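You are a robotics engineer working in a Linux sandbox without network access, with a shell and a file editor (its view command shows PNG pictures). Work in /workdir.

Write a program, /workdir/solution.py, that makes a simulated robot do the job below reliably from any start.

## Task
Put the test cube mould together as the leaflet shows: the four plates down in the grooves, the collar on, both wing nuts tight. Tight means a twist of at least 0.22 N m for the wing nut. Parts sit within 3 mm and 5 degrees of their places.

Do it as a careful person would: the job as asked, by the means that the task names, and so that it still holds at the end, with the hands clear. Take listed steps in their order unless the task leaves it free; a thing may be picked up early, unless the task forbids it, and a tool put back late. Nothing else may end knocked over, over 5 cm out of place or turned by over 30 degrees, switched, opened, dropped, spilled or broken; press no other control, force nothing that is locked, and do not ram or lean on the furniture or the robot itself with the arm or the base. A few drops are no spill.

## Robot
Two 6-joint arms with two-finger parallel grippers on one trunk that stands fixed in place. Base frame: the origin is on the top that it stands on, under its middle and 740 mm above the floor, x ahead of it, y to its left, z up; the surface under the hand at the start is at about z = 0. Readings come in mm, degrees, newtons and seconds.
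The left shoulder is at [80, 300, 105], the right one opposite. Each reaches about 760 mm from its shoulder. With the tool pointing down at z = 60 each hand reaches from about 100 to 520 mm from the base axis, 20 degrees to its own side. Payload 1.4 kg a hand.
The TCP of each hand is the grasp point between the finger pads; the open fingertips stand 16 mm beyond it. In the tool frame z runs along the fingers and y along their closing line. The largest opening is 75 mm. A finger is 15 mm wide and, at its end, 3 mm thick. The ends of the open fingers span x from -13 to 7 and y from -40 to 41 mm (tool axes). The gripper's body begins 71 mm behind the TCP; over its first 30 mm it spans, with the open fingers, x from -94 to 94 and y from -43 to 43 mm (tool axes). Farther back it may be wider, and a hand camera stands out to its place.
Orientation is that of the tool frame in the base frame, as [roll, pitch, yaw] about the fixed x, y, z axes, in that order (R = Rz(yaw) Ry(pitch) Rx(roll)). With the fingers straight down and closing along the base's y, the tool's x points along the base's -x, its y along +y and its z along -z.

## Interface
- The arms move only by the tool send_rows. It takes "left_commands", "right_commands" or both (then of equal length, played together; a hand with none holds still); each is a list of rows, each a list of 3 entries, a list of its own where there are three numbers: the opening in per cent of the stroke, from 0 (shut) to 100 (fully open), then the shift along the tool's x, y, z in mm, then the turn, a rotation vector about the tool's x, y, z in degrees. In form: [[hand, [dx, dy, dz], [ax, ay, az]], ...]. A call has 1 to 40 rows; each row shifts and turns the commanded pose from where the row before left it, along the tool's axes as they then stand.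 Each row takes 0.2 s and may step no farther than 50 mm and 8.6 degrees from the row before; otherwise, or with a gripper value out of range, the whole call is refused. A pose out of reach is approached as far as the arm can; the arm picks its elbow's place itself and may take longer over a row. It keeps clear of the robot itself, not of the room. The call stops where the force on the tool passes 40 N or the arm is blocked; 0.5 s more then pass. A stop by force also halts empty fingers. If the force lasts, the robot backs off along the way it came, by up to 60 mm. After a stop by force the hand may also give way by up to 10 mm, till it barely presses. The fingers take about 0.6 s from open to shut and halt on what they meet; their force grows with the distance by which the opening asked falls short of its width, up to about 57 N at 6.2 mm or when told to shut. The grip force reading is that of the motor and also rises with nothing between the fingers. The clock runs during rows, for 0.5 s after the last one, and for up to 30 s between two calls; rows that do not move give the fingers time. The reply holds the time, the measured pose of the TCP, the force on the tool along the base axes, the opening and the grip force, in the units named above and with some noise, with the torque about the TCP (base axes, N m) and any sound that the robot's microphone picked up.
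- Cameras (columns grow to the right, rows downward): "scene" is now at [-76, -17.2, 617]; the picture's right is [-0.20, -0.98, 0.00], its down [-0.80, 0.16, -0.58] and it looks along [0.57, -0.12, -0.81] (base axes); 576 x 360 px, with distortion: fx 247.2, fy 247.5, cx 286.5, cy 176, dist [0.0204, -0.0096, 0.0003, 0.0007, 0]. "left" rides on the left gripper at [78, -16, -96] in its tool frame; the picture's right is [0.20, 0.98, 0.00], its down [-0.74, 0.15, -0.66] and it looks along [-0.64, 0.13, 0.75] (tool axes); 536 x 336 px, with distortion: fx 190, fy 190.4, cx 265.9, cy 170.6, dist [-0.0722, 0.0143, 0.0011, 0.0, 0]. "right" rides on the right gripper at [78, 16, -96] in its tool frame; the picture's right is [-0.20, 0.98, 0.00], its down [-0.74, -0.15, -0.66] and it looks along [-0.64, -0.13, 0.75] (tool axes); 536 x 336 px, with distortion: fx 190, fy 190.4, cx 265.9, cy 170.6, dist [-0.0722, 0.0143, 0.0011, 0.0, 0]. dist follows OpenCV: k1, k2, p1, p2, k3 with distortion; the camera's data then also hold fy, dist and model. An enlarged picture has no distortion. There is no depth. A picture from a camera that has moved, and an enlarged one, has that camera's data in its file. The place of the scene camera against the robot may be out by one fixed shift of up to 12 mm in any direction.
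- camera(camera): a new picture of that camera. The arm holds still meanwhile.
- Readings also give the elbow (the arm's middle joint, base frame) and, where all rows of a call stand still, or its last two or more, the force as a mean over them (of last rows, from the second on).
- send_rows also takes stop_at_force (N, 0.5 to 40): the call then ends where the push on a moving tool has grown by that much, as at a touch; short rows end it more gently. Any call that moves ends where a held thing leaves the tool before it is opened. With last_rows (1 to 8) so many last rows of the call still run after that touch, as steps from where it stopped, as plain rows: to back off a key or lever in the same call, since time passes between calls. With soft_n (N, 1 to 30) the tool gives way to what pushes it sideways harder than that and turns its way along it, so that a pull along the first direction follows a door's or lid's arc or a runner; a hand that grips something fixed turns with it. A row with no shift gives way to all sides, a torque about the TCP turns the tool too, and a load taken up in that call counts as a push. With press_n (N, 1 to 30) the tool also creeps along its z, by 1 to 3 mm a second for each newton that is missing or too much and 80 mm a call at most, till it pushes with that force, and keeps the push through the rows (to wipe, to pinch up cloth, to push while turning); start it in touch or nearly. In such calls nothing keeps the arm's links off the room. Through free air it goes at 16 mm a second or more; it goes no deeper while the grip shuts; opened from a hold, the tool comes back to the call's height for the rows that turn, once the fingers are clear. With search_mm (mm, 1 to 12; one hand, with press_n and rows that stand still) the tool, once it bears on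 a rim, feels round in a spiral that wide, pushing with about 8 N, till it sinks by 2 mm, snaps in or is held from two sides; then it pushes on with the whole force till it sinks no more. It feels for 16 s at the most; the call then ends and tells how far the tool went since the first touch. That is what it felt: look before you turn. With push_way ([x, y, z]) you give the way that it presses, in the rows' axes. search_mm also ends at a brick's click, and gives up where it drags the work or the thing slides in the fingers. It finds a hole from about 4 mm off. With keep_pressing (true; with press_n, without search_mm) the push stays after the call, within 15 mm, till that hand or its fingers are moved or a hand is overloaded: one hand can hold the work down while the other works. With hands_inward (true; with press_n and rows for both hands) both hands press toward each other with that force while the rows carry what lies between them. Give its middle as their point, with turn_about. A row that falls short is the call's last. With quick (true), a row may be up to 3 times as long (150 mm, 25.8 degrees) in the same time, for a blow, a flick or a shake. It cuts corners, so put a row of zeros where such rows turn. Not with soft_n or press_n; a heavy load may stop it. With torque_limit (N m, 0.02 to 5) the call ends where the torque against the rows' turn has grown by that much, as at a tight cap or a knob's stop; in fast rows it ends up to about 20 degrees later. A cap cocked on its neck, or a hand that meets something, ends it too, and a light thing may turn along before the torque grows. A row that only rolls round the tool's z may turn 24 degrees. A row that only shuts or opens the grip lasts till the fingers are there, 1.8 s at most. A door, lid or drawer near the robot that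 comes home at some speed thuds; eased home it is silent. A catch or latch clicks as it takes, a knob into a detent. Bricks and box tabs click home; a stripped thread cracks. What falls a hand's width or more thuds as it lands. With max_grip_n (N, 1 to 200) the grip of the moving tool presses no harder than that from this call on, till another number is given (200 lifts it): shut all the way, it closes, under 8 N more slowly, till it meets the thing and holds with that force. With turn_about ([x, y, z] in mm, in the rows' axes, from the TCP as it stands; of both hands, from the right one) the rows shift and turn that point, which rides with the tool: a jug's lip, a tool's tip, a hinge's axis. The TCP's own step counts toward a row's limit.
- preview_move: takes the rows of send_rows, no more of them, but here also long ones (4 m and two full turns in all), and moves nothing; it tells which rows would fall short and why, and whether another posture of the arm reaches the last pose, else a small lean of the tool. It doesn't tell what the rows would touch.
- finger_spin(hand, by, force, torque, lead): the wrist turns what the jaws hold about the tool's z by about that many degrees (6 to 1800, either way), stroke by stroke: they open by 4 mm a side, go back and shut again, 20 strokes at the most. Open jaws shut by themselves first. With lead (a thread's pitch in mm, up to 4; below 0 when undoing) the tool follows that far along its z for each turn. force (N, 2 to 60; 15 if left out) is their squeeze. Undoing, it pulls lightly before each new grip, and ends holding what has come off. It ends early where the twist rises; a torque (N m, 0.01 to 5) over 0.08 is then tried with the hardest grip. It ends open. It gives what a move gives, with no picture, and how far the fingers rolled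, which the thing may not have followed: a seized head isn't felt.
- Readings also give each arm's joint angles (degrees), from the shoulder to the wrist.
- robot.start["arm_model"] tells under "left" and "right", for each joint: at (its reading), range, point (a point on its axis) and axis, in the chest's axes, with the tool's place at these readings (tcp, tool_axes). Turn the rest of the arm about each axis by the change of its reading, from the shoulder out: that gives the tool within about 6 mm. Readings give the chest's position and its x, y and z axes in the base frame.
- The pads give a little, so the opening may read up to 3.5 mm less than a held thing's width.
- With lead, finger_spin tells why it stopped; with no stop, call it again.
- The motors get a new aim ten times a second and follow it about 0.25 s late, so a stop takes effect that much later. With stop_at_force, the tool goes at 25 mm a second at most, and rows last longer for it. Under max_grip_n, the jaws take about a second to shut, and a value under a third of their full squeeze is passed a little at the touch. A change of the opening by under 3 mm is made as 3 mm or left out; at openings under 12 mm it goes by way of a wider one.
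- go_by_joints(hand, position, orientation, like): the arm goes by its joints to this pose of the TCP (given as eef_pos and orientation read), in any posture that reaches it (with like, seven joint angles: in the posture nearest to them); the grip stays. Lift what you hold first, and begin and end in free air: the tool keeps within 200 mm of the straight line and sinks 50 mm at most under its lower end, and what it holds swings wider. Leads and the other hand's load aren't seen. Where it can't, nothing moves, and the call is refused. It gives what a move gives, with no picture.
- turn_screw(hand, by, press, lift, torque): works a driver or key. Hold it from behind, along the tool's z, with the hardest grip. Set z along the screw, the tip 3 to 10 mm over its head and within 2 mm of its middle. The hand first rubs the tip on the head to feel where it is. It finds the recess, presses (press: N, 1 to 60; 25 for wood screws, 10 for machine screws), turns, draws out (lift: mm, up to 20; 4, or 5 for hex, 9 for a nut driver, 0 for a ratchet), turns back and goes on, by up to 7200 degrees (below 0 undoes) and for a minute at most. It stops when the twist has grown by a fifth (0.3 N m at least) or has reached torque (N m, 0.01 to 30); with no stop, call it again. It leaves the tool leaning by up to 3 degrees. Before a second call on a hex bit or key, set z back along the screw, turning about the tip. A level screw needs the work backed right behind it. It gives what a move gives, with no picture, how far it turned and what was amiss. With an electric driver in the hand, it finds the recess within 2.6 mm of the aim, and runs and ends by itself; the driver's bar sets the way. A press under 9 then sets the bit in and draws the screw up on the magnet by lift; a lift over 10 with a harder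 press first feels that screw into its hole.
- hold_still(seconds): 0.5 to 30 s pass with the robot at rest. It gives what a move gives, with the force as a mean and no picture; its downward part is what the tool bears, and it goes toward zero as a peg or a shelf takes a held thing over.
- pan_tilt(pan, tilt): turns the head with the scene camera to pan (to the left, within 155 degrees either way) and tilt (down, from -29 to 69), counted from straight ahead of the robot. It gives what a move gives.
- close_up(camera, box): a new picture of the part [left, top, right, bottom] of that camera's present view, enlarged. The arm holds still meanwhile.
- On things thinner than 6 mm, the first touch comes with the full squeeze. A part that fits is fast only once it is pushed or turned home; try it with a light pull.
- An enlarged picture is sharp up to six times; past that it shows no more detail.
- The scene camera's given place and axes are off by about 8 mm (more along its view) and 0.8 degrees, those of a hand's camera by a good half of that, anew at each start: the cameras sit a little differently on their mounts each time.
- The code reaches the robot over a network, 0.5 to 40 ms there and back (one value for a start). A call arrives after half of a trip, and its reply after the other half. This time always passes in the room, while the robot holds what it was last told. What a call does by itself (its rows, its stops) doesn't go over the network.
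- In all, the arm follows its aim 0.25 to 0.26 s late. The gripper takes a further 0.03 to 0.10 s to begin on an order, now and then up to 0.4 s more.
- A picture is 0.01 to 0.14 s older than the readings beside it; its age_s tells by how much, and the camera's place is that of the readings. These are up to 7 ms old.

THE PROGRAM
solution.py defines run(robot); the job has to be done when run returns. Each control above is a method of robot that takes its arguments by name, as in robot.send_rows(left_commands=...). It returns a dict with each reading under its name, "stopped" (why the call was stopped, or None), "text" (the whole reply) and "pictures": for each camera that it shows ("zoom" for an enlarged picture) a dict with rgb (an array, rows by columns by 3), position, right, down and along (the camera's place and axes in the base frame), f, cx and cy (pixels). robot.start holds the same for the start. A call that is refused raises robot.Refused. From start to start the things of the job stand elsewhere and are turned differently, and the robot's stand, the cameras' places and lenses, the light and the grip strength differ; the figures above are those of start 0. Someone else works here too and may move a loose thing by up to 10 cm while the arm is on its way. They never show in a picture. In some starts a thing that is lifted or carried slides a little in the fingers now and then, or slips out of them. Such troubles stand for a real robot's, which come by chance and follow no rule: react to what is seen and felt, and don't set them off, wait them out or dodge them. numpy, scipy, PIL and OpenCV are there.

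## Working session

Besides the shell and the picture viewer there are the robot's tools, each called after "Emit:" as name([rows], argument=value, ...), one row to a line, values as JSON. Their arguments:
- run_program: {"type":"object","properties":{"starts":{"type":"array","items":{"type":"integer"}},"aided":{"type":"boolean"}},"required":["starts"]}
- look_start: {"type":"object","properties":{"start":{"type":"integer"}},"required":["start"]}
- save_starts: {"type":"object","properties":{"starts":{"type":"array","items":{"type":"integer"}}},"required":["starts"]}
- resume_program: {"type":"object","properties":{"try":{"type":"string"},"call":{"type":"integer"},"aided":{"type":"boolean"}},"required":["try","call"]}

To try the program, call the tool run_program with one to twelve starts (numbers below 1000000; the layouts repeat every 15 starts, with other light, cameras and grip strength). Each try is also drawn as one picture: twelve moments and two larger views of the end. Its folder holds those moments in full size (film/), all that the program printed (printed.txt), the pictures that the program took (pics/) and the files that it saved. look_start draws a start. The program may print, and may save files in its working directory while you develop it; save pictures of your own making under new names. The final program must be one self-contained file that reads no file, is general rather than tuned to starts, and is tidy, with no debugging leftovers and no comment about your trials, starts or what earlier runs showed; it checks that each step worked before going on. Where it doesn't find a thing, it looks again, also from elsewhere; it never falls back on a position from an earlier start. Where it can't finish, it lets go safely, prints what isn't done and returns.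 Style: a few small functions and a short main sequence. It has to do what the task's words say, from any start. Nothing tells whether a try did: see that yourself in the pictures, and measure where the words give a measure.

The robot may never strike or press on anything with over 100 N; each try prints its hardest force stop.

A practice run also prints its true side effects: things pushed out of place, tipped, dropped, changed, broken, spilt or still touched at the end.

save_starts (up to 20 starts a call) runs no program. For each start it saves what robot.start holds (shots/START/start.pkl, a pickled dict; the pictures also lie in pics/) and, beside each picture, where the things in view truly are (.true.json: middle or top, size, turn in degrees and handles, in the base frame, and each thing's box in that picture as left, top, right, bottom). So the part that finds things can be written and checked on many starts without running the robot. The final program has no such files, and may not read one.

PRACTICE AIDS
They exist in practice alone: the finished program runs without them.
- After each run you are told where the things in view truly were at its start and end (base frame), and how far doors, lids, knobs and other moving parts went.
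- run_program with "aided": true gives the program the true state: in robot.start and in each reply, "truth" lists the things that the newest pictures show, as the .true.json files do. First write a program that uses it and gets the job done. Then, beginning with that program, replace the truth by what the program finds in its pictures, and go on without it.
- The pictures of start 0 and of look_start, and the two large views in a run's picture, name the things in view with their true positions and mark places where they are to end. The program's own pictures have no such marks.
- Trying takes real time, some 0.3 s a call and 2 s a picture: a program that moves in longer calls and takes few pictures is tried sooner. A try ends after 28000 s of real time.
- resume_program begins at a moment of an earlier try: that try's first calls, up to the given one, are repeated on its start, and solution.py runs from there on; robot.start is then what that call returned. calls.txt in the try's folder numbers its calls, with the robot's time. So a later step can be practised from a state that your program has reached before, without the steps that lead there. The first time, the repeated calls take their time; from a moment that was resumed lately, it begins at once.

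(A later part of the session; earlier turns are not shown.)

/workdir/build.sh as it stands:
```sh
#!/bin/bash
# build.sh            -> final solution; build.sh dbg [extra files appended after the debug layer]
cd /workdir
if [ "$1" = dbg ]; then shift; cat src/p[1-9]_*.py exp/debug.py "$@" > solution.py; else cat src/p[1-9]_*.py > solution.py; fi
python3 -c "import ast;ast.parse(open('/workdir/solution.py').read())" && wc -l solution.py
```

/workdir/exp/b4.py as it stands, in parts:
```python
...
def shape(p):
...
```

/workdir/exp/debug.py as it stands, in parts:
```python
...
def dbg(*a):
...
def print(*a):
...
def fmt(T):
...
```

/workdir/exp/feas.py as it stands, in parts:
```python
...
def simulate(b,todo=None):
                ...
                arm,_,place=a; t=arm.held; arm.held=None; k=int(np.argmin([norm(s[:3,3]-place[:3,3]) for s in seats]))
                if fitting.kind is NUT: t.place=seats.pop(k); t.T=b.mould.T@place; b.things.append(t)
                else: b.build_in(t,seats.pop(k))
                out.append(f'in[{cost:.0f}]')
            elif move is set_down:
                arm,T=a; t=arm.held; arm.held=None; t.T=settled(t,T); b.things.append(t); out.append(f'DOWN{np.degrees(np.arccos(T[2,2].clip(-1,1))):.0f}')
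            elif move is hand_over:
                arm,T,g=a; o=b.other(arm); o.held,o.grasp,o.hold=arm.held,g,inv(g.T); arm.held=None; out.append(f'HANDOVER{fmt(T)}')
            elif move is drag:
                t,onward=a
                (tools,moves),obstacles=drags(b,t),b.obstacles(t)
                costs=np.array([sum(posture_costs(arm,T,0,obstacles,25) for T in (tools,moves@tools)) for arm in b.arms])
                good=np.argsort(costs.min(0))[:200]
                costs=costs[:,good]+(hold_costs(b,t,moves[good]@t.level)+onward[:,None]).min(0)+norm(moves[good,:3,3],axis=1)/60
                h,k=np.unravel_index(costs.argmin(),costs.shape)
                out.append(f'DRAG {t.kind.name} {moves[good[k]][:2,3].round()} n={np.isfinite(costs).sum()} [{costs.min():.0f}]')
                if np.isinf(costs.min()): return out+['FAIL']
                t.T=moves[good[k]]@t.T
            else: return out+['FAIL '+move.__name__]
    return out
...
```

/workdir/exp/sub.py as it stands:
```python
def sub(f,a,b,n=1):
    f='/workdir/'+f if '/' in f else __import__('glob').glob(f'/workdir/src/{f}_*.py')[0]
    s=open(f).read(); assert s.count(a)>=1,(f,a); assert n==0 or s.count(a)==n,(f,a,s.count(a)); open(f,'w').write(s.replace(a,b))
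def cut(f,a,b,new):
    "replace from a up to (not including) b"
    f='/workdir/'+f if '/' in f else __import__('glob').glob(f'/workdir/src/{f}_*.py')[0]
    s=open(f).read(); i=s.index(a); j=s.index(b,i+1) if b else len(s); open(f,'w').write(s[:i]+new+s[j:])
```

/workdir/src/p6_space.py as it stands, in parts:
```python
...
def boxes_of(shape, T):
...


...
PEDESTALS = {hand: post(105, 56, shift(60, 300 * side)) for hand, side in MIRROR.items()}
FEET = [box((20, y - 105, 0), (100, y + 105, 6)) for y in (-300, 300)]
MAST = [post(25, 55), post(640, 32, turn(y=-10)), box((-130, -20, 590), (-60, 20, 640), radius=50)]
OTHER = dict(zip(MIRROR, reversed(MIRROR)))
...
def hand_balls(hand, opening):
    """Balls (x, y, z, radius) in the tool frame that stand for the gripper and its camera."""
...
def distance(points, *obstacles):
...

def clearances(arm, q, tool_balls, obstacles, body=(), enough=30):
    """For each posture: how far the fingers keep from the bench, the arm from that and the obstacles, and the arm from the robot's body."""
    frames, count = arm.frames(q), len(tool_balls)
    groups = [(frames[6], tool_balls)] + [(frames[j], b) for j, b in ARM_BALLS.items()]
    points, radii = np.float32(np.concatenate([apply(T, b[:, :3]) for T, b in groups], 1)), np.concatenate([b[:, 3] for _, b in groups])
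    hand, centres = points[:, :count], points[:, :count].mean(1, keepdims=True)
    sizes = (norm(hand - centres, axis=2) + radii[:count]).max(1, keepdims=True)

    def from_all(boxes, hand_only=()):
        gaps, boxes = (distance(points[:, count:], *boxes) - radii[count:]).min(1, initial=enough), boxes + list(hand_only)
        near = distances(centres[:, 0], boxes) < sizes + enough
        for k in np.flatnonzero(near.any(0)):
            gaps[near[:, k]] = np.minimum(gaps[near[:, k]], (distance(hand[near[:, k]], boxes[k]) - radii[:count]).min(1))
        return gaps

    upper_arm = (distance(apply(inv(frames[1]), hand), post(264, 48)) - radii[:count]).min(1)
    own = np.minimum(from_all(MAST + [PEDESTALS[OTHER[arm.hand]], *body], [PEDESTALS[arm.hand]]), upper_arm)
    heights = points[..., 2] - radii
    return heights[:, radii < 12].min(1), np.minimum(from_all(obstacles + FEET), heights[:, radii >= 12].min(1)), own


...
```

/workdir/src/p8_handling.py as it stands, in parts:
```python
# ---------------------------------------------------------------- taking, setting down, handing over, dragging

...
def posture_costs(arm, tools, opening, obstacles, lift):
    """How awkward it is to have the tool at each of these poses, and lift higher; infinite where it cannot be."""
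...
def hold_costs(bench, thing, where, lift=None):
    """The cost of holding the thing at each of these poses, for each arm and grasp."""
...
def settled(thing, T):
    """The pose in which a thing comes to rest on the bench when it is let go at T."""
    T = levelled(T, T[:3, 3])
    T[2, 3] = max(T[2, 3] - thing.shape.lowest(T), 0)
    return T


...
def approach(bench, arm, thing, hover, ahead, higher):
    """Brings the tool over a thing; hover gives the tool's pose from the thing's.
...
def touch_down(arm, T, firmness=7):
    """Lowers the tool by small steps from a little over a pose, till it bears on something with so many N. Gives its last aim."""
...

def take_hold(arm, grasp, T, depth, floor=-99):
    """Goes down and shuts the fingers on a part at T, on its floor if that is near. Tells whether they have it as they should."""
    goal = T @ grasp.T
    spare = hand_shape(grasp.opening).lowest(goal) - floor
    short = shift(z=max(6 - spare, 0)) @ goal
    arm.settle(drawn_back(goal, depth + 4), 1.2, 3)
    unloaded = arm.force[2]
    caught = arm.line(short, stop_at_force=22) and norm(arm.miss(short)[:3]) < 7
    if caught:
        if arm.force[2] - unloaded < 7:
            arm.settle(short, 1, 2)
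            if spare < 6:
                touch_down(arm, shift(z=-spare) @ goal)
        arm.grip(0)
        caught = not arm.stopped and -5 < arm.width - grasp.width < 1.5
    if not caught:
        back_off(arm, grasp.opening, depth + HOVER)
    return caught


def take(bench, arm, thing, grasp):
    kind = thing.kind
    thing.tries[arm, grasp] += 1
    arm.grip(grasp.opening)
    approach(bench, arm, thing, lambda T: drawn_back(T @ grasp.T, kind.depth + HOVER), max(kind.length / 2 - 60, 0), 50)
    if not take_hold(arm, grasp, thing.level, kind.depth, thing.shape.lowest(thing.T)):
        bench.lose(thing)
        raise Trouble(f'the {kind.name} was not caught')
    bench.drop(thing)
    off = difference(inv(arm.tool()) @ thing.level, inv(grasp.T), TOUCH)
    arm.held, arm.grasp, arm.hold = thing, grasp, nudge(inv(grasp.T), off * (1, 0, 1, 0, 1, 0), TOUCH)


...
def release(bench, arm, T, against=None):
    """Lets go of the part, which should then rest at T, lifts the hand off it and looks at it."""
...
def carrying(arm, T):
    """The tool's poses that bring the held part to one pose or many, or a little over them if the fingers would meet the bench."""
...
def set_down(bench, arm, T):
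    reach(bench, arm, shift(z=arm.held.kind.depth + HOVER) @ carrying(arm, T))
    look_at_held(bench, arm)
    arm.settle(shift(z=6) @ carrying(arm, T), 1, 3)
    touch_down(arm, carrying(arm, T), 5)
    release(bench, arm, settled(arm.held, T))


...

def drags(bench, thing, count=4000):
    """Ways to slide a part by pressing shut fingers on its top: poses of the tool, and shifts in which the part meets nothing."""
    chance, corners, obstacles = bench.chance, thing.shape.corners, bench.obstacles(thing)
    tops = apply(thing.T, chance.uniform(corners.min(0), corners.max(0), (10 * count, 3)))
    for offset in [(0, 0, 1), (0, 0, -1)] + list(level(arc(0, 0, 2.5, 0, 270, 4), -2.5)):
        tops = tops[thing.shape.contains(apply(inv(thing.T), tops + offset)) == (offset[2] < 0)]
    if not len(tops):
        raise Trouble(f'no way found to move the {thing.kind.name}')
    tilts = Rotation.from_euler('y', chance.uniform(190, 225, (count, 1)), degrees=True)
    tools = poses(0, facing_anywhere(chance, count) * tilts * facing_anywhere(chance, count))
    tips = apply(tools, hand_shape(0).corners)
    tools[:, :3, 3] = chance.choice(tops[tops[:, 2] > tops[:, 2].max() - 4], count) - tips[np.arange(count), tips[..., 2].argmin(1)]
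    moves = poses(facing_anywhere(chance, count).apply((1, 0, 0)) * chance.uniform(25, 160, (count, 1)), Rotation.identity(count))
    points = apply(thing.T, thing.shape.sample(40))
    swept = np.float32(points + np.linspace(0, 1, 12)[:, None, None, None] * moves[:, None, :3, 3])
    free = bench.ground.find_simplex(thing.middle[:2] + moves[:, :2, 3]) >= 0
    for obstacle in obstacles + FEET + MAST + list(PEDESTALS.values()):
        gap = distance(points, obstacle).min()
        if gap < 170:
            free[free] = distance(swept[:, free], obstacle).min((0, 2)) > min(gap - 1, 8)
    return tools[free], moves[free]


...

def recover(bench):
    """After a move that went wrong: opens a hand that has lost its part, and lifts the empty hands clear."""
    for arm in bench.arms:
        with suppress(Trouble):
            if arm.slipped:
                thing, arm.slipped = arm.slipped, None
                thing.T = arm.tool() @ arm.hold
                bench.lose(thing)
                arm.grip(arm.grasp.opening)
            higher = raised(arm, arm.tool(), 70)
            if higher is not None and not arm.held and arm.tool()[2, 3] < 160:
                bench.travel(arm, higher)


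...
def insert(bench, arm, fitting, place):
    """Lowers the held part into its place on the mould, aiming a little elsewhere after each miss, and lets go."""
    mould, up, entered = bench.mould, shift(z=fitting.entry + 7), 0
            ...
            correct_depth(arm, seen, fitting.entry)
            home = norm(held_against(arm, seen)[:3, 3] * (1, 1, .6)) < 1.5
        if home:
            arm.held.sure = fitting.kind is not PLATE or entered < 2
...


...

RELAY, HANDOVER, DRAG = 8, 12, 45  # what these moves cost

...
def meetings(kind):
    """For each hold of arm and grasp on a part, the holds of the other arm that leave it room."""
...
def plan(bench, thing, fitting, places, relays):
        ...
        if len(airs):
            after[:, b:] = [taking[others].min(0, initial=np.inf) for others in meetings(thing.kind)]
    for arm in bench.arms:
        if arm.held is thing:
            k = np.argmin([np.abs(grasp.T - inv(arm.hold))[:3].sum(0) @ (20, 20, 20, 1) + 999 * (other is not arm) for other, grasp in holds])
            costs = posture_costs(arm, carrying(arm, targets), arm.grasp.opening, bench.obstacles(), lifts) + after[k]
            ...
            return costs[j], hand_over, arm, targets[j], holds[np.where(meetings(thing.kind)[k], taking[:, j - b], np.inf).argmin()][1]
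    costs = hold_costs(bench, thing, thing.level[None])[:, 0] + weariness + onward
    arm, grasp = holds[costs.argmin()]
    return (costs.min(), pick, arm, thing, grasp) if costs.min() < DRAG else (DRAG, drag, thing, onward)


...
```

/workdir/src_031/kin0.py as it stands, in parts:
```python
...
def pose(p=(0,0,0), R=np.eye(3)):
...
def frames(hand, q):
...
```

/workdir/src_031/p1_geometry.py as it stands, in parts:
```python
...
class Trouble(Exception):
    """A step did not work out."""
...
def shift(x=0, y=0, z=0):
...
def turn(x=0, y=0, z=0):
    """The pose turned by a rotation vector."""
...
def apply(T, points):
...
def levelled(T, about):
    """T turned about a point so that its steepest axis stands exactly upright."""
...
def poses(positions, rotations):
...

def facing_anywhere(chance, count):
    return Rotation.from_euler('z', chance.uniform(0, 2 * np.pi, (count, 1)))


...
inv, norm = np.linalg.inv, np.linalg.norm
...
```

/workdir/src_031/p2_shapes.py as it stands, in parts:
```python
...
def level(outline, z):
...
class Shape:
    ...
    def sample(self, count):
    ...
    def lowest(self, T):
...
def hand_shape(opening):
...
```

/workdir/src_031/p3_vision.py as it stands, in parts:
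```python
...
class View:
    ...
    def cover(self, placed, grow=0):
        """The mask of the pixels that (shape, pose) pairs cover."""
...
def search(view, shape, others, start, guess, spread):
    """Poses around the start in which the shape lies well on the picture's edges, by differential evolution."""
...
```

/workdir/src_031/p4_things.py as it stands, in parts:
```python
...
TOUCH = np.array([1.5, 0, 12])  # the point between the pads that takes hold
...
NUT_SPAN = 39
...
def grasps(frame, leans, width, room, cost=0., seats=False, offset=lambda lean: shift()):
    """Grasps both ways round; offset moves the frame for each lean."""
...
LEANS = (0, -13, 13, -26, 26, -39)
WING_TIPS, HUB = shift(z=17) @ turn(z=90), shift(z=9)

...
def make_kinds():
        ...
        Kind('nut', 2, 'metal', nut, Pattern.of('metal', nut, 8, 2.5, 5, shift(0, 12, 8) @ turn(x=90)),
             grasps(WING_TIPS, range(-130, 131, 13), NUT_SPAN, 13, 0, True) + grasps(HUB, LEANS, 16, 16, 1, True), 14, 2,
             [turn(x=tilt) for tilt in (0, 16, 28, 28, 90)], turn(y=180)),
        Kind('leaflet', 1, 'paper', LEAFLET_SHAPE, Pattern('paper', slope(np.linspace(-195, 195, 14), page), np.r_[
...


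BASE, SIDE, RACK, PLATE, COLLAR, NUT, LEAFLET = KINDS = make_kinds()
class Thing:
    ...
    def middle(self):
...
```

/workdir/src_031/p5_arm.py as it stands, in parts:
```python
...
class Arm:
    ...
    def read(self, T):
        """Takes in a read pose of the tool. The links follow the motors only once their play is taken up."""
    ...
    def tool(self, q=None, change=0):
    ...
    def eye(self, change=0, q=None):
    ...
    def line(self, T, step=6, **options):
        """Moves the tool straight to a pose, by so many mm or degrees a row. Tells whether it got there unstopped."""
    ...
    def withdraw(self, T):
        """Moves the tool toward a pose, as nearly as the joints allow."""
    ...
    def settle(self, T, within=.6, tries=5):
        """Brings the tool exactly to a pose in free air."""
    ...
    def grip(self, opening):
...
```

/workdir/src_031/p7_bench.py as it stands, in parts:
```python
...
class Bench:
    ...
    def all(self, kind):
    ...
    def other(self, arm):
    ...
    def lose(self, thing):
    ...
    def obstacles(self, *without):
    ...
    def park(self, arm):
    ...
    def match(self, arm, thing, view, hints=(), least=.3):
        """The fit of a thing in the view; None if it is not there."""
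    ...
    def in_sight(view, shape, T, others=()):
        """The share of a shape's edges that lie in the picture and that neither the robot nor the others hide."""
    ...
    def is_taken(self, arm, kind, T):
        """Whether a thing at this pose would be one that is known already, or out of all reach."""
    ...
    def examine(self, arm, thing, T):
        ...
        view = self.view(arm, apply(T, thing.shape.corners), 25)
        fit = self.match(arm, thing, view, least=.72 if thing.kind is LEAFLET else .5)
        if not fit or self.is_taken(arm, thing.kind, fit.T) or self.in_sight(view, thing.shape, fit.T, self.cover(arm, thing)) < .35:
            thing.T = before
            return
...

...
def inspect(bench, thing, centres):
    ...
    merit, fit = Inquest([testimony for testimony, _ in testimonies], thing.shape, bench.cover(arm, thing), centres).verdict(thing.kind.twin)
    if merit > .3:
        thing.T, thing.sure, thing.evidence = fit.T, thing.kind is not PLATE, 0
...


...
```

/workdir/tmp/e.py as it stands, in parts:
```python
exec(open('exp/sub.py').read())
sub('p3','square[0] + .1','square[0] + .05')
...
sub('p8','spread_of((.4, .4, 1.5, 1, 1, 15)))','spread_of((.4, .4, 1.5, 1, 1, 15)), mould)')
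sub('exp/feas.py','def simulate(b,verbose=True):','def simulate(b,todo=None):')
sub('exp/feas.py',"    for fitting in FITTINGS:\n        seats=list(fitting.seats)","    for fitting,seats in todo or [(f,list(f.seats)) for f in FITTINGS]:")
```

```bash
cd /workdir
python3 - <<'E'
exec(open('exp/sub.py').read())
# nut grasps and rests
sub('p4',"""             grasps(WING_TIPS, range(-130, 131, 13), NUT_SPAN, 13, 0, True) + grasps(HUB, LEANS, 16, 16, 1, True), 14, 2,
             [turn(x=tilt) for tilt in (0, 16, 28, 28, 90)], turn(y=180)),""",
"""             grasps(WING_TIPS, WING_LEANS, NUT_SPAN, 13, 0, True) + grasps(HUB, LEANS, 16, 16, 1, True), 14, 2,
             [turn(x=tilt) for tilt in (0, 16, 25, 33, 33, 90, 110)], turn(y=180)),""")
sub('p4',"""WING_TIPS, HUB =""","""WING_LEANS = np.r_[-143:144:13, -84.5, -71.5, 71.5, 84.5]
WING_TIPS, HUB =""")
sub('p8',"""    T = levelled(T, T[:3, 3])
    T[2, 3] = max(""","""    T = levelled(T, T[:3, 3])
    if thing.kind is NUT:  # on its side it is apt to tip onto its wings
        T = T @ turn(x=23 * T[2, 1])
    T[2, 3] = max(""")
# levelling a rolled nut
sub('p8',"""def take_hold(arm, grasp, T, depth, floor=-99):""",'''def roll_level(arm):
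    """With the open fingers on the bench around a nut that has rolled: presses its raised wing down till both are level."""
    low, opening = arm.tool(), arm.opening
    for width, height in ((opening, 20), (29, 9.8), (opening, 4)):
        arm.grip(width)
        arm.settle(shift(z=height) @ low, .8, 3)
    touch_down(arm, low)


def take_hold(arm, grasp, T, depth, floor=-99, rolled=False):''')
sub('p8',"""                touch_down(arm, shift(z=-spare) @ goal)
        arm.grip(0)""","""                touch_down(arm, shift(z=-spare) @ goal)
        if rolled:
            roll_level(arm)
        arm.grip(0)""")
sub('p8',"""    if not take_hold(arm, grasp, thing.level, kind.depth, thing.shape.lowest(thing.T)):""",
"""    if not take_hold(arm, grasp, thing.level, kind.depth, thing.shape.lowest(thing.T), kind is NUT and .15 < abs(thing.T[2, 0]) < .5):""")
sub('p8',"""    touch_down(arm, carrying(arm, T), 5)
    release(""","""    touch_down(arm, carrying(arm, T), 5)
    arm.line(shift(z=1) @ arm.tool())
    release(""")
cut('p8',"def drags(","def recover(",'''def shoves(bench, thing, count=24000):
    """Ways to slide a part with shut fingers: poses of the tool just behind one of its walls, and shifts in which it meets nothing."""
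    chance, fingers = bench.chance, hand_balls('left', 0)
    ways, tilts = facing_anywhere(chance, count).apply((1, 0, 0)), Rotation.from_euler('y', chance.uniform(180, 225, (count, 1)), degrees=True)
    tips = thing.middle + ways * chance.uniform(-1, 1, (count, 1)) * min(thing.kind.length / 2 + 15, 90)
    tools = poses(tips, facing_anywhere(chance, count) * tilts * facing_anywhere(chance, count)) @ pose(-TOUCH)
    tools[:, 2, 3] += thing.shape.lowest(thing.T) + 3 - hand_shape(0).lowest(tools)
    clear, meeting = (np.min([(distance(np.float32(apply(tools, fingers[:, :3]) + ahead * ways[:, None]), solid) - fingers[:, 3]).min(1)
                              for solid in boxes_of(thing.shape, thing.T)], 0) for ahead in (0, 10))
    tools, ways = (a[(clear > 4) & (meeting < 0)] for a in (tools, ways))
    moves, points = ways * chance.uniform(40, 160, (len(ways), 1)), apply(thing.T, thing.shape.sample(40))
    swept = np.float32(points + np.linspace(0, 1, 12)[:, None, None, None] * moves[:, None])
    free = bench.ground.find_simplex(thing.middle[:2] + moves[:, :2]) >= 0
    for obstacle in bench.obstacles(thing) + FEET + MAST + list(PEDESTALS.values()):
        gap = distance(points, obstacle).min()
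        if gap < 170:
            free[free] = distance(swept[:, free], obstacle).min((0, 2)) > min(gap - 1, 8)
    return tools[free], moves[free]


def best_shove(bench, thing, onward):
    """The arm, the tool's pose and the shift that best bring a part to where it can be taken; onward is the cost from each hold on."""
    (tools, moves), obstacles = shoves(bench, thing), bench.obstacles(thing)
    costs = np.array([sum(posture_costs(arm, shifts(share * moves) @ tools, 0, obstacles, 35) for share in (0, .5, 1)) for arm in bench.arms])
    good = np.argsort(costs.min(0))[:200]
    afterwards = (hold_costs(bench, thing, shifts(.7 * moves[good]) @ thing.level) + onward[:, None]).min(0)
    costs = costs[:, good] / 2 + np.minimum(afterwards + norm(moves[good], axis=1) / 60, 2 * SHOVE)
    if np.isinf(costs).all():
        bench.lose(thing)
        raise Trouble(f'no way found to move the {thing.kind.name}')
    hand, k = np.unravel_index(costs.argmin(), costs.shape)
    return bench.arms[hand], tools[good[k]], moves[good[k]]


def shove(bench, thing, onward):
    """Slides a part that cannot be taken where it lies, with the fingertips just over the bench."""
    arm, start, move = best_shove(bench, thing, onward)
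    behind = inv(thing.level) @ start
    bench.park(bench.other(arm))
    arm.grip(0)
    approach(bench, arm, thing, lambda T: shift(z=35) @ T @ behind, 0, 50)
    start = thing.level @ behind
    arm.settle(shift(z=25) @ start, 1, 3)
    thing.T = pose(.7 * move) @ thing.T
    bench.lose(thing)
    if arm.line(shift(z=4) @ start, stop_at_force=22):
        touch_down(arm, shift(z=-3) @ start)
        arm.line(shift(z=3) @ arm.tool())
        arm.line(pose(move) @ arm.tool(), 3, stop_at_force=25)
    arm.withdraw(shift(z=40) @ arm.tool())


''')
sub('p1',"""def facing_anywhere(""","""def shifts(steps):
    return np.eye(4) + np.pad(steps[..., None], ((0, 0), (0, 1), (3, 0)))


def facing_anywhere(""")
sub('p8',"taking, setting down, handing over, dragging","taking, setting down, handing over, shoving")
sub('p8',"RELAY, HANDOVER, DRAG = 8, 12, 45","RELAY, HANDOVER, SHOVE = 8, 12, 55")
sub('p8',"if costs.min() < DRAG else (DRAG, drag, thing, onward)","if costs.min() < SHOVE else (SHOVE, shove, thing, onward)")
sub('p8',"""            after[:, b:] = [taking[others].min(0, initial=np.inf) for others in meetings(thing.kind)]
""","""            after[:, b:] = [taking[others].min(0, initial=np.inf) for others in meetings(thing.kind)]
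    if thing.kind is NUT and thing.T[2, 2] < -.25:  # tipped onto its wings, it is caught only by the very ends of the fingers
        after[:, :a] += 2 * RELAY
""")
sub('p8',"""    costs = hold_costs(bench, thing, thing.level[None])[:, 0] + weariness + onward
""","""    costs = hold_costs(bench, thing, thing.level[None])[:, 0] + weariness + (put + after).min(1)
""")
# nut entry criterion
sub('p8',"* (1, 1, .6)) < 1.5\n","* (1, 1, .6)) < 1.5 + .4 * misses * (fitting.kind is NUT)\n")
# survey
sub('p7',"""        if not fit or self.is_taken(arm, thing.kind, fit.T) or""","""        if not fit or self.is_taken(arm, thing.kind, fit.T) or""")
# shoulder singularity
sub('p6',"""    own = np.minimum(from_all(MAST + [PEDESTALS[OTHER[arm.hand]], *body], [PEDESTALS[arm.hand]]), upper_arm)
""","""    wrist = (inv(frames[0]) @ frames[4])[:, 0, 3] - 30  # over the shoulder's own axis, a pose would not tell the posture
    own = np.min([from_all(MAST + [PEDESTALS[OTHER[arm.hand]], *body], [PEDESTALS[arm.hand]]), upper_arm, wrist], 0)
""")
sub('exp/feas.py',"""            elif move is drag:""","""            elif move is shove:""")
cut('exp/feas.py',"                (tools,moves),obstacles=drags","            else: return out+['FAIL '","""                try: arm,start,mv=best_shove(b,t,onward)
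                except Trouble: return out+['FAIL no shove']
                out.append(f'SHOVE {t.kind.name} {arm.hand[0]} {mv[:2].round()} tilt {np.degrees(np.arccos(-start[2,2])):.0f}')
                t.T=pose(.7*mv)@t.T
""")
E
grep -h "fit#" runs/031_start*/dbg.txt | head -0
python3 - <<'E'
import glob,re
# survey fits (before SURVEY) by kind: score and surprise of accepted first sightings (sig 12)
import collections
d=collections.defaultdict(list)
for f in sorted(glob.glob('/workdir/runs/02[8]_start*/dbg.txt')+glob.glob('/workdir/runs/031_start*/dbg.txt')):
    for l in open(f):
        if 'SURVEY' in l: break
        m=re.search(r'fit#\d+ (\w+) sc=([\d.]+) su=(\d+) (\(\S+\)).* sig=\[\s*([\d.]+)',l)
        if m and float(m.group(5))>11.5 and float(m.group(2))>.42: d[m.group(1)].append((float(m.group(2)),int(m.group(3))))
for k,v in d.items(): print(k,len(v),sorted(v,key=lambda p:p[0]-p[1]/200)[:22])
E
```

```text
base 45 [(0.76, 71), (0.68, 15), (0.77, 30), (0.65, 2), (0.74, 19), (0.71, 13), (0.72, 13), (0.73, 14), (0.67, 2), (0.76, 19), (0.68, 3), (0.69, 4), (0.76, 16), (0.69, 1), (0.72, 5), (0.72, 5), (0.72, 4), (0.71, 1), (0.72, 3), (0.72, 2), (0.77, 11), (0.79, 15)]
side 54 [(0.58, 297), (0.47, 168), (0.64, 53), (0.66, 46), (0.67, 42), (0.66, 38), (0.74, 53), (0.68, 36), (0.6, 14), (0.62, 18), (0.7, 31), (0.62, 14), (0.6, 5), (0.6, 4), (0.75, 32), (0.69, 19), (0.64, 6), (0.71, 20), (0.65, 7), (0.66, 8), (0.68, 10), (0.67, 8)]
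nut 57 [(0.44, 31), (0.6, 48), (0.49, 24), (0.51, 27), (0.62, 44), (0.5, 20), (0.5, 19), (0.48, 1), (0.57, 8), (0.6, 10), (0.56, 2), (0.56, 1), (0.6, 5), (0.59, 2), (0.61, 5), (0.61, 3), (0.63, 4), (0.63, 3), (0.63, 2), (0.62, 0), (0.64, 4), (0.64, 3)]
leaflet 36 [(0.46, 151), (0.46, 127), (0.49, 78), (0.49, 32), (0.44, 1), (0.48, 6), (0.46, 1), (0.54, 12), (0.5, 3), (0.62, 4), (0.9, 57), (0.68, 1), (0.84, 20), (0.79, 10), (0.76, 3), (0.83, 7), (0.87, 9), (0.87, 7), (0.91, 11), (0.88, 5), (0.89, 7), (0.92, 13)]
collar 28 [(0.88, 24), (0.83, 12), (0.86, 17), (0.91, 26), (0.86, 15), (0.87, 17), (0.87, 17), (0.86, 15), (0.86, 11), (0.83, 5), (0.82, 1), (0.83, 2), (0.89, 11), (0.88, 9), (0.88, 8), (0.87, 6), (0.9, 12), (0.87, 2), (0.87, 2), (0.87, 1), (0.88, 3), (0.89, 5)]
rack 24 [(0.69, 10), (0.67, 6), (0.71, 13), (0.7, 8), (0.68, 4), (0.68, 3), (0.69, 1), (0.71, 4), (0.71, 3), (0.74, 3), (0.78, 11), (0.79, 11), (0.76, 4), (0.78, 6), (0.76, 1), (0.78, 4), (0.8, 5), (0.79, 1), (0.82, 6), (0.82, 2), (0.84, 5), (0.86, 4)]
```

```bash
cd /workdir; python3 - <<'E'
exec(open('exp/sub.py').read())
sub('p7',"""        fit = self.match(arm, thing, view, least=.72 if thing.kind is LEAFLET else .5)
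        if not fit or self.is_taken(arm, thing.kind, fit.T) or self.in_sight(view, thing.shape, fit.T, self.cover(arm, thing)) < .35:
""","""        fit = self.match(arm, thing, view)
        convincing = fit and fit.score - fit.surprise * thing.kind.wobble / 400 > (.72 if thing.kind is LEAFLET else .5)
        if not convincing or self.is_taken(arm, thing.kind, fit.T) or self.in_sight(view, thing.shape, fit.T, self.cover(arm, thing)) < .35:
""")
sub('p7',"if merit > .3:","if merit > .37:")
E
grep -n "as_euler\|from_euler" src/p[1-9]*.py | cut -c1-170; grep -h -i -A2 "warn" runs/031_start*/printed.txt | sort | uniq -c | head
python3 - 031_start45/states/*_side2.pkl 031_start50/states/*_side2.pkl 031_start68/states/*_side2.pkl 031_start51/states/*_side2.pkl < exp/feas.py 2>&1 | cut -c1-600
```

```text
src/p1_geometry.py:92:    return Rotation.from_euler('z', chance.uniform(0, 2 * np.pi, (count, 1)))
src/p5_arm.py:29:        self.read(pose(position, Rotation.from_euler('xyz', orientation, degrees=True).as_matrix()))
src/p5_arm.py:98:        position, orientation = T[:3, 3].tolist(), Rotation.from_matrix(T[:3, :3]).as_euler('xyz', degrees=True).tolist()
src/p8_handling.py:219:    ways, tilts = facing_anywhere(chance, count).apply((1, 0, 0)), Rotation.from_euler('y', chance.uniform(180, 225, (count, 1)), degrees=True)
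src/p8_handling.py:407:    airs = spots(bench, thing, poses(0, Rotation.from_euler('yx', tilts, degrees=True)), 3000)
      1   merit, fit = Inquest([testimony for testimony, _ in testimonies], thing.shape, bench.cover(arm, thing), centres).verdict(thing.kind.twin)
      1 The mould is together and both nuts are tight.
      1 solution.py:1511: UserWarning: Gimbal lock detected. Setting third angle to zero since it is not possible to uniquely determine all angles.
031_start45/states/*_side2.pkl side:lg6/0°[0] DOWN0 side:lg0/0°[1] in[2] side:lg6/0°[0] in[1] plate:rg9/26°[1] in[2] plate:rg7/13°[3] in[1] plate:rg7/13°[4] in[2] plate:rg6/0°[7] in[8] collar:rg1/13°[1] in[2] nut:lg16/26°[2] in[1] nut:lg19/14°[27] DOWN90 nut:rg17/35°[12] DOWN33 nut:rg11/0°[1] in[2] 38s
031_start50/states/*_side2.pkl side:lg6/0°[0] in[1] side:lg3/26°[1] in[1] plate:lg0/0°[0] in[1] plate:lg0/0°[0] in[1] plate:lg1/13°[1] in[2] plate:lg1/13°[1] in[2] collar:lg6/0°[1] in[2] nut:lg33/24°[2] in[1] SHOVE nut l [ 47. 108.] tilt 22 nut:lg33/26°[2] in[1] 19s
031_start68/states/*_side2.pkl side:lg0/0°[0] in[1] side:lg6/0°[0] in[1] plate:lg6/0°[0] in[1] plate:lg0/0°[0] in[1] plate:lg7/13°[1] in[2] plate:lg11/39°[1] in[1] collar:lg6/0°[1] in[2] nut:rg15/38°[2] in[1] SHOVE nut l [27. 98.] tilt 24 nut:lg33/24°[2] in[1] 18s
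031_start51/states/*_side2.pkl side:lg1/13°[0] in[1] side:rg2/13°[1] in[2] plate:rg6/0°[0] in[2] plate:rg7/13°[0] in[1] plate:rg9/26°[1] in[2] plate:rg11/39°[2] in[2] SHOVE collar r [-118.   36.] tilt 34 collar:rg26/13°[11] DOWN0 collar:rg0/0°[1] in[3] nut:rg15/39°[2] in[1] nut:lg34/38°[2] in[1] 22s
```

```bash
cd /workdir; (python3 - 031_start46/states/*_side2.pkl 028_start32/states/*_side2.pkl 031_start48/states/*_side2.pkl 031_start49/states/*_side2.pkl 031_start52/states/*_side2.pkl 031_start69/states/*_side2.pkl < exp/feas.py > tmp/f1.txt 2>&1 &) ; python3 - 028_start40/states/*_side2.pkl 031_start41/states/*_side2.pkl 028_start42/states/*_side2.pkl 031_start59/states/*_side2.pkl 13 < exp/feas.py 2>&1 | cut -c1-600; sleep 20; cat tmp/f1.txt | cut -c1-600
```

```text
028_start40/states/*_side2.pkl side:lg7/13°[0] in[1] side:lg2/13°[1] in[2] plate:lg0/0°[0] in[1] plate:lg0/0°[0] in[1] plate:lg1/13°[1] in[2] plate:rg5/39°[1] in[1] collar:rg6/0°[9] DOWN0 collar:lg6/0°[1] in[2] nut:lg15/38°[2] in[1] nut:lg15/40°[10] DOWN16 nut:lg38/0°[1] in[2] 30s
031_start41/states/*_side2.pkl side:lg0/0°[0] in[1] side:lg6/0°[0] in[1] plate:lg7/13°[0] in[1] plate:rg7/13°[0] in[1] plate:rg11/39°[1] in[1] plate:rg7/13°[3] in[2] collar:rg3/26°[2] in[3] nut:lg34/38°[2] in[1] nut:lg15/38°[2] in[1] 15s
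028_start42/states/*_side2.pkl side:lg7/13°[0] in[1] side:rg1/13°[0] in[1] plate:rg6/0°[0] in[1] plate:rg6/0°[0] in[1] plate:rg8/13°[3] in[3] plate:rg8/13°[6] in[4] collar:rg6/0°[1] in[2] nut:lg34/38°[2] in[1] nut:rg15/38°[2] in[1] 17s
031_start59/states/*_side2.pkl side:lg6/0°[0] in[1] side:lg6/0°[0] in[1] plate:rg0/0°[0] in[1] plate:rg0/0°[0] in[1] plate:rg1/13°[1] in[2] plate:rg2/13°[2] in[3] collar:rg0/0°[1] in[2] nut:lg15/34°[2] in[1] nut:rg29/27°[23] DOWN90 nut:rg32/35°[12] DOWN33 nut:lg38/0°[0] in[1] 36s
13 side:lg0/0°[0] in[1] side:lg6/0°[0] in[1] plate:rg7/13°[1] in[2] plate:rg6/0°[2] in[1] plate:rg6/0°[3] in[1] plate:rg8/13°[8] in[7] collar:rg7/13°[1] in[2] nut:lg15/40°[2] in[1] nut:lg15/37°[2] in[1] 18s
031_start46/states/*_side2.pkl side:lg0/0°[0] in[1] side:lg6/0°[0] in[1] plate:lg0/0°[0] in[1] plate:lg6/0°[0] in[1] plate:lg1/13°[1] in[2] plate:lg3/26°[2] in[2] collar:lg0/0°[1] in[2] nut:lg30/13°[22] DOWN90 nut:rg32/35°[12] DOWN33 nut:lg38/0°[1] in[2] nut:lg50/5°[21] DOWN90 nut:rg32/35°[12] DOWN33 nut:lg11/0°[1] in[2] 51s
028_start32/states/*_side2.pkl side:lg0/0°[0] in[1] side:lg6/0°[0] in[1] plate:rg0/0°[0] in[1] plate:rg1/13°[1] in[2] plate:rg1/13°[1] in[2] plate:rg0/0°[2] in[1] collar:rg6/0°[1] in[2] nut:lg15/38°[2] in[1] nut:lg33/23°[2] in[1] 18s
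031_start48/states/*_side2.pkl side:lg6/0°[0] in[1] side:lg0/0°[0] in[1] plate:rg0/0°[0] in[1] plate:lg1/13°[1] in[1] plate:rg1/13°[1] in[2] plate:lg5/39°[1] in[1] collar:lg0/0°[1] in[2] nut:lg34/37°[2] in[1] nut:lg51/18°[2] in[1] 18s
031_start49/states/*_side2.pkl side:lg6/0°[0] in[1] side:lg0/0°[0] in[1] plate:rg1/13°[1] in[2] plate:rg0/0°[1] in[1] plate:rg0/0°[2] in[1] plate:rg2/13°[3] in[3] collar:rg0/0°[1] in[2] nut:rg15/38°[2] in[1] nut:lg51/21°[2] in[1] 17s
031_start52/states/*_side2.pkl side:rg6/0°[0] in[1] side:lg7/13°[0] in[1] plate:rg7/13°[0] in[1] plate:rg6/0°[3] in[3] plate:rg6/0°[6] in[5] plate:rg10/26°[10] DOWN0 plate:rg1/13°[2] in[3] collar:rg6/0°[1] in[2] nut:lg15/38°[2] in[1] nut:lg34/38°[2] in[1] 26s
```

```bash
cd /workdir; cat >> exp/debug.py <<'E'
_best_shove = best_shove
def best_shove(*a):
    r = _best_shove(*a); dbg('SHOVE', r[0].hand, fmt(r[1]), r[2]); return r
_roll_level = roll_level
def roll_level(arm): dbg('ROLL_LEVEL'); _roll_level(arm)
E
cat tmp/opt.py; ./build.sh dbg tmp/opt.py; rm -rf src_032; cp -r src src_032
```

```text
TIME_CAP=3300
2395 solution.py
```

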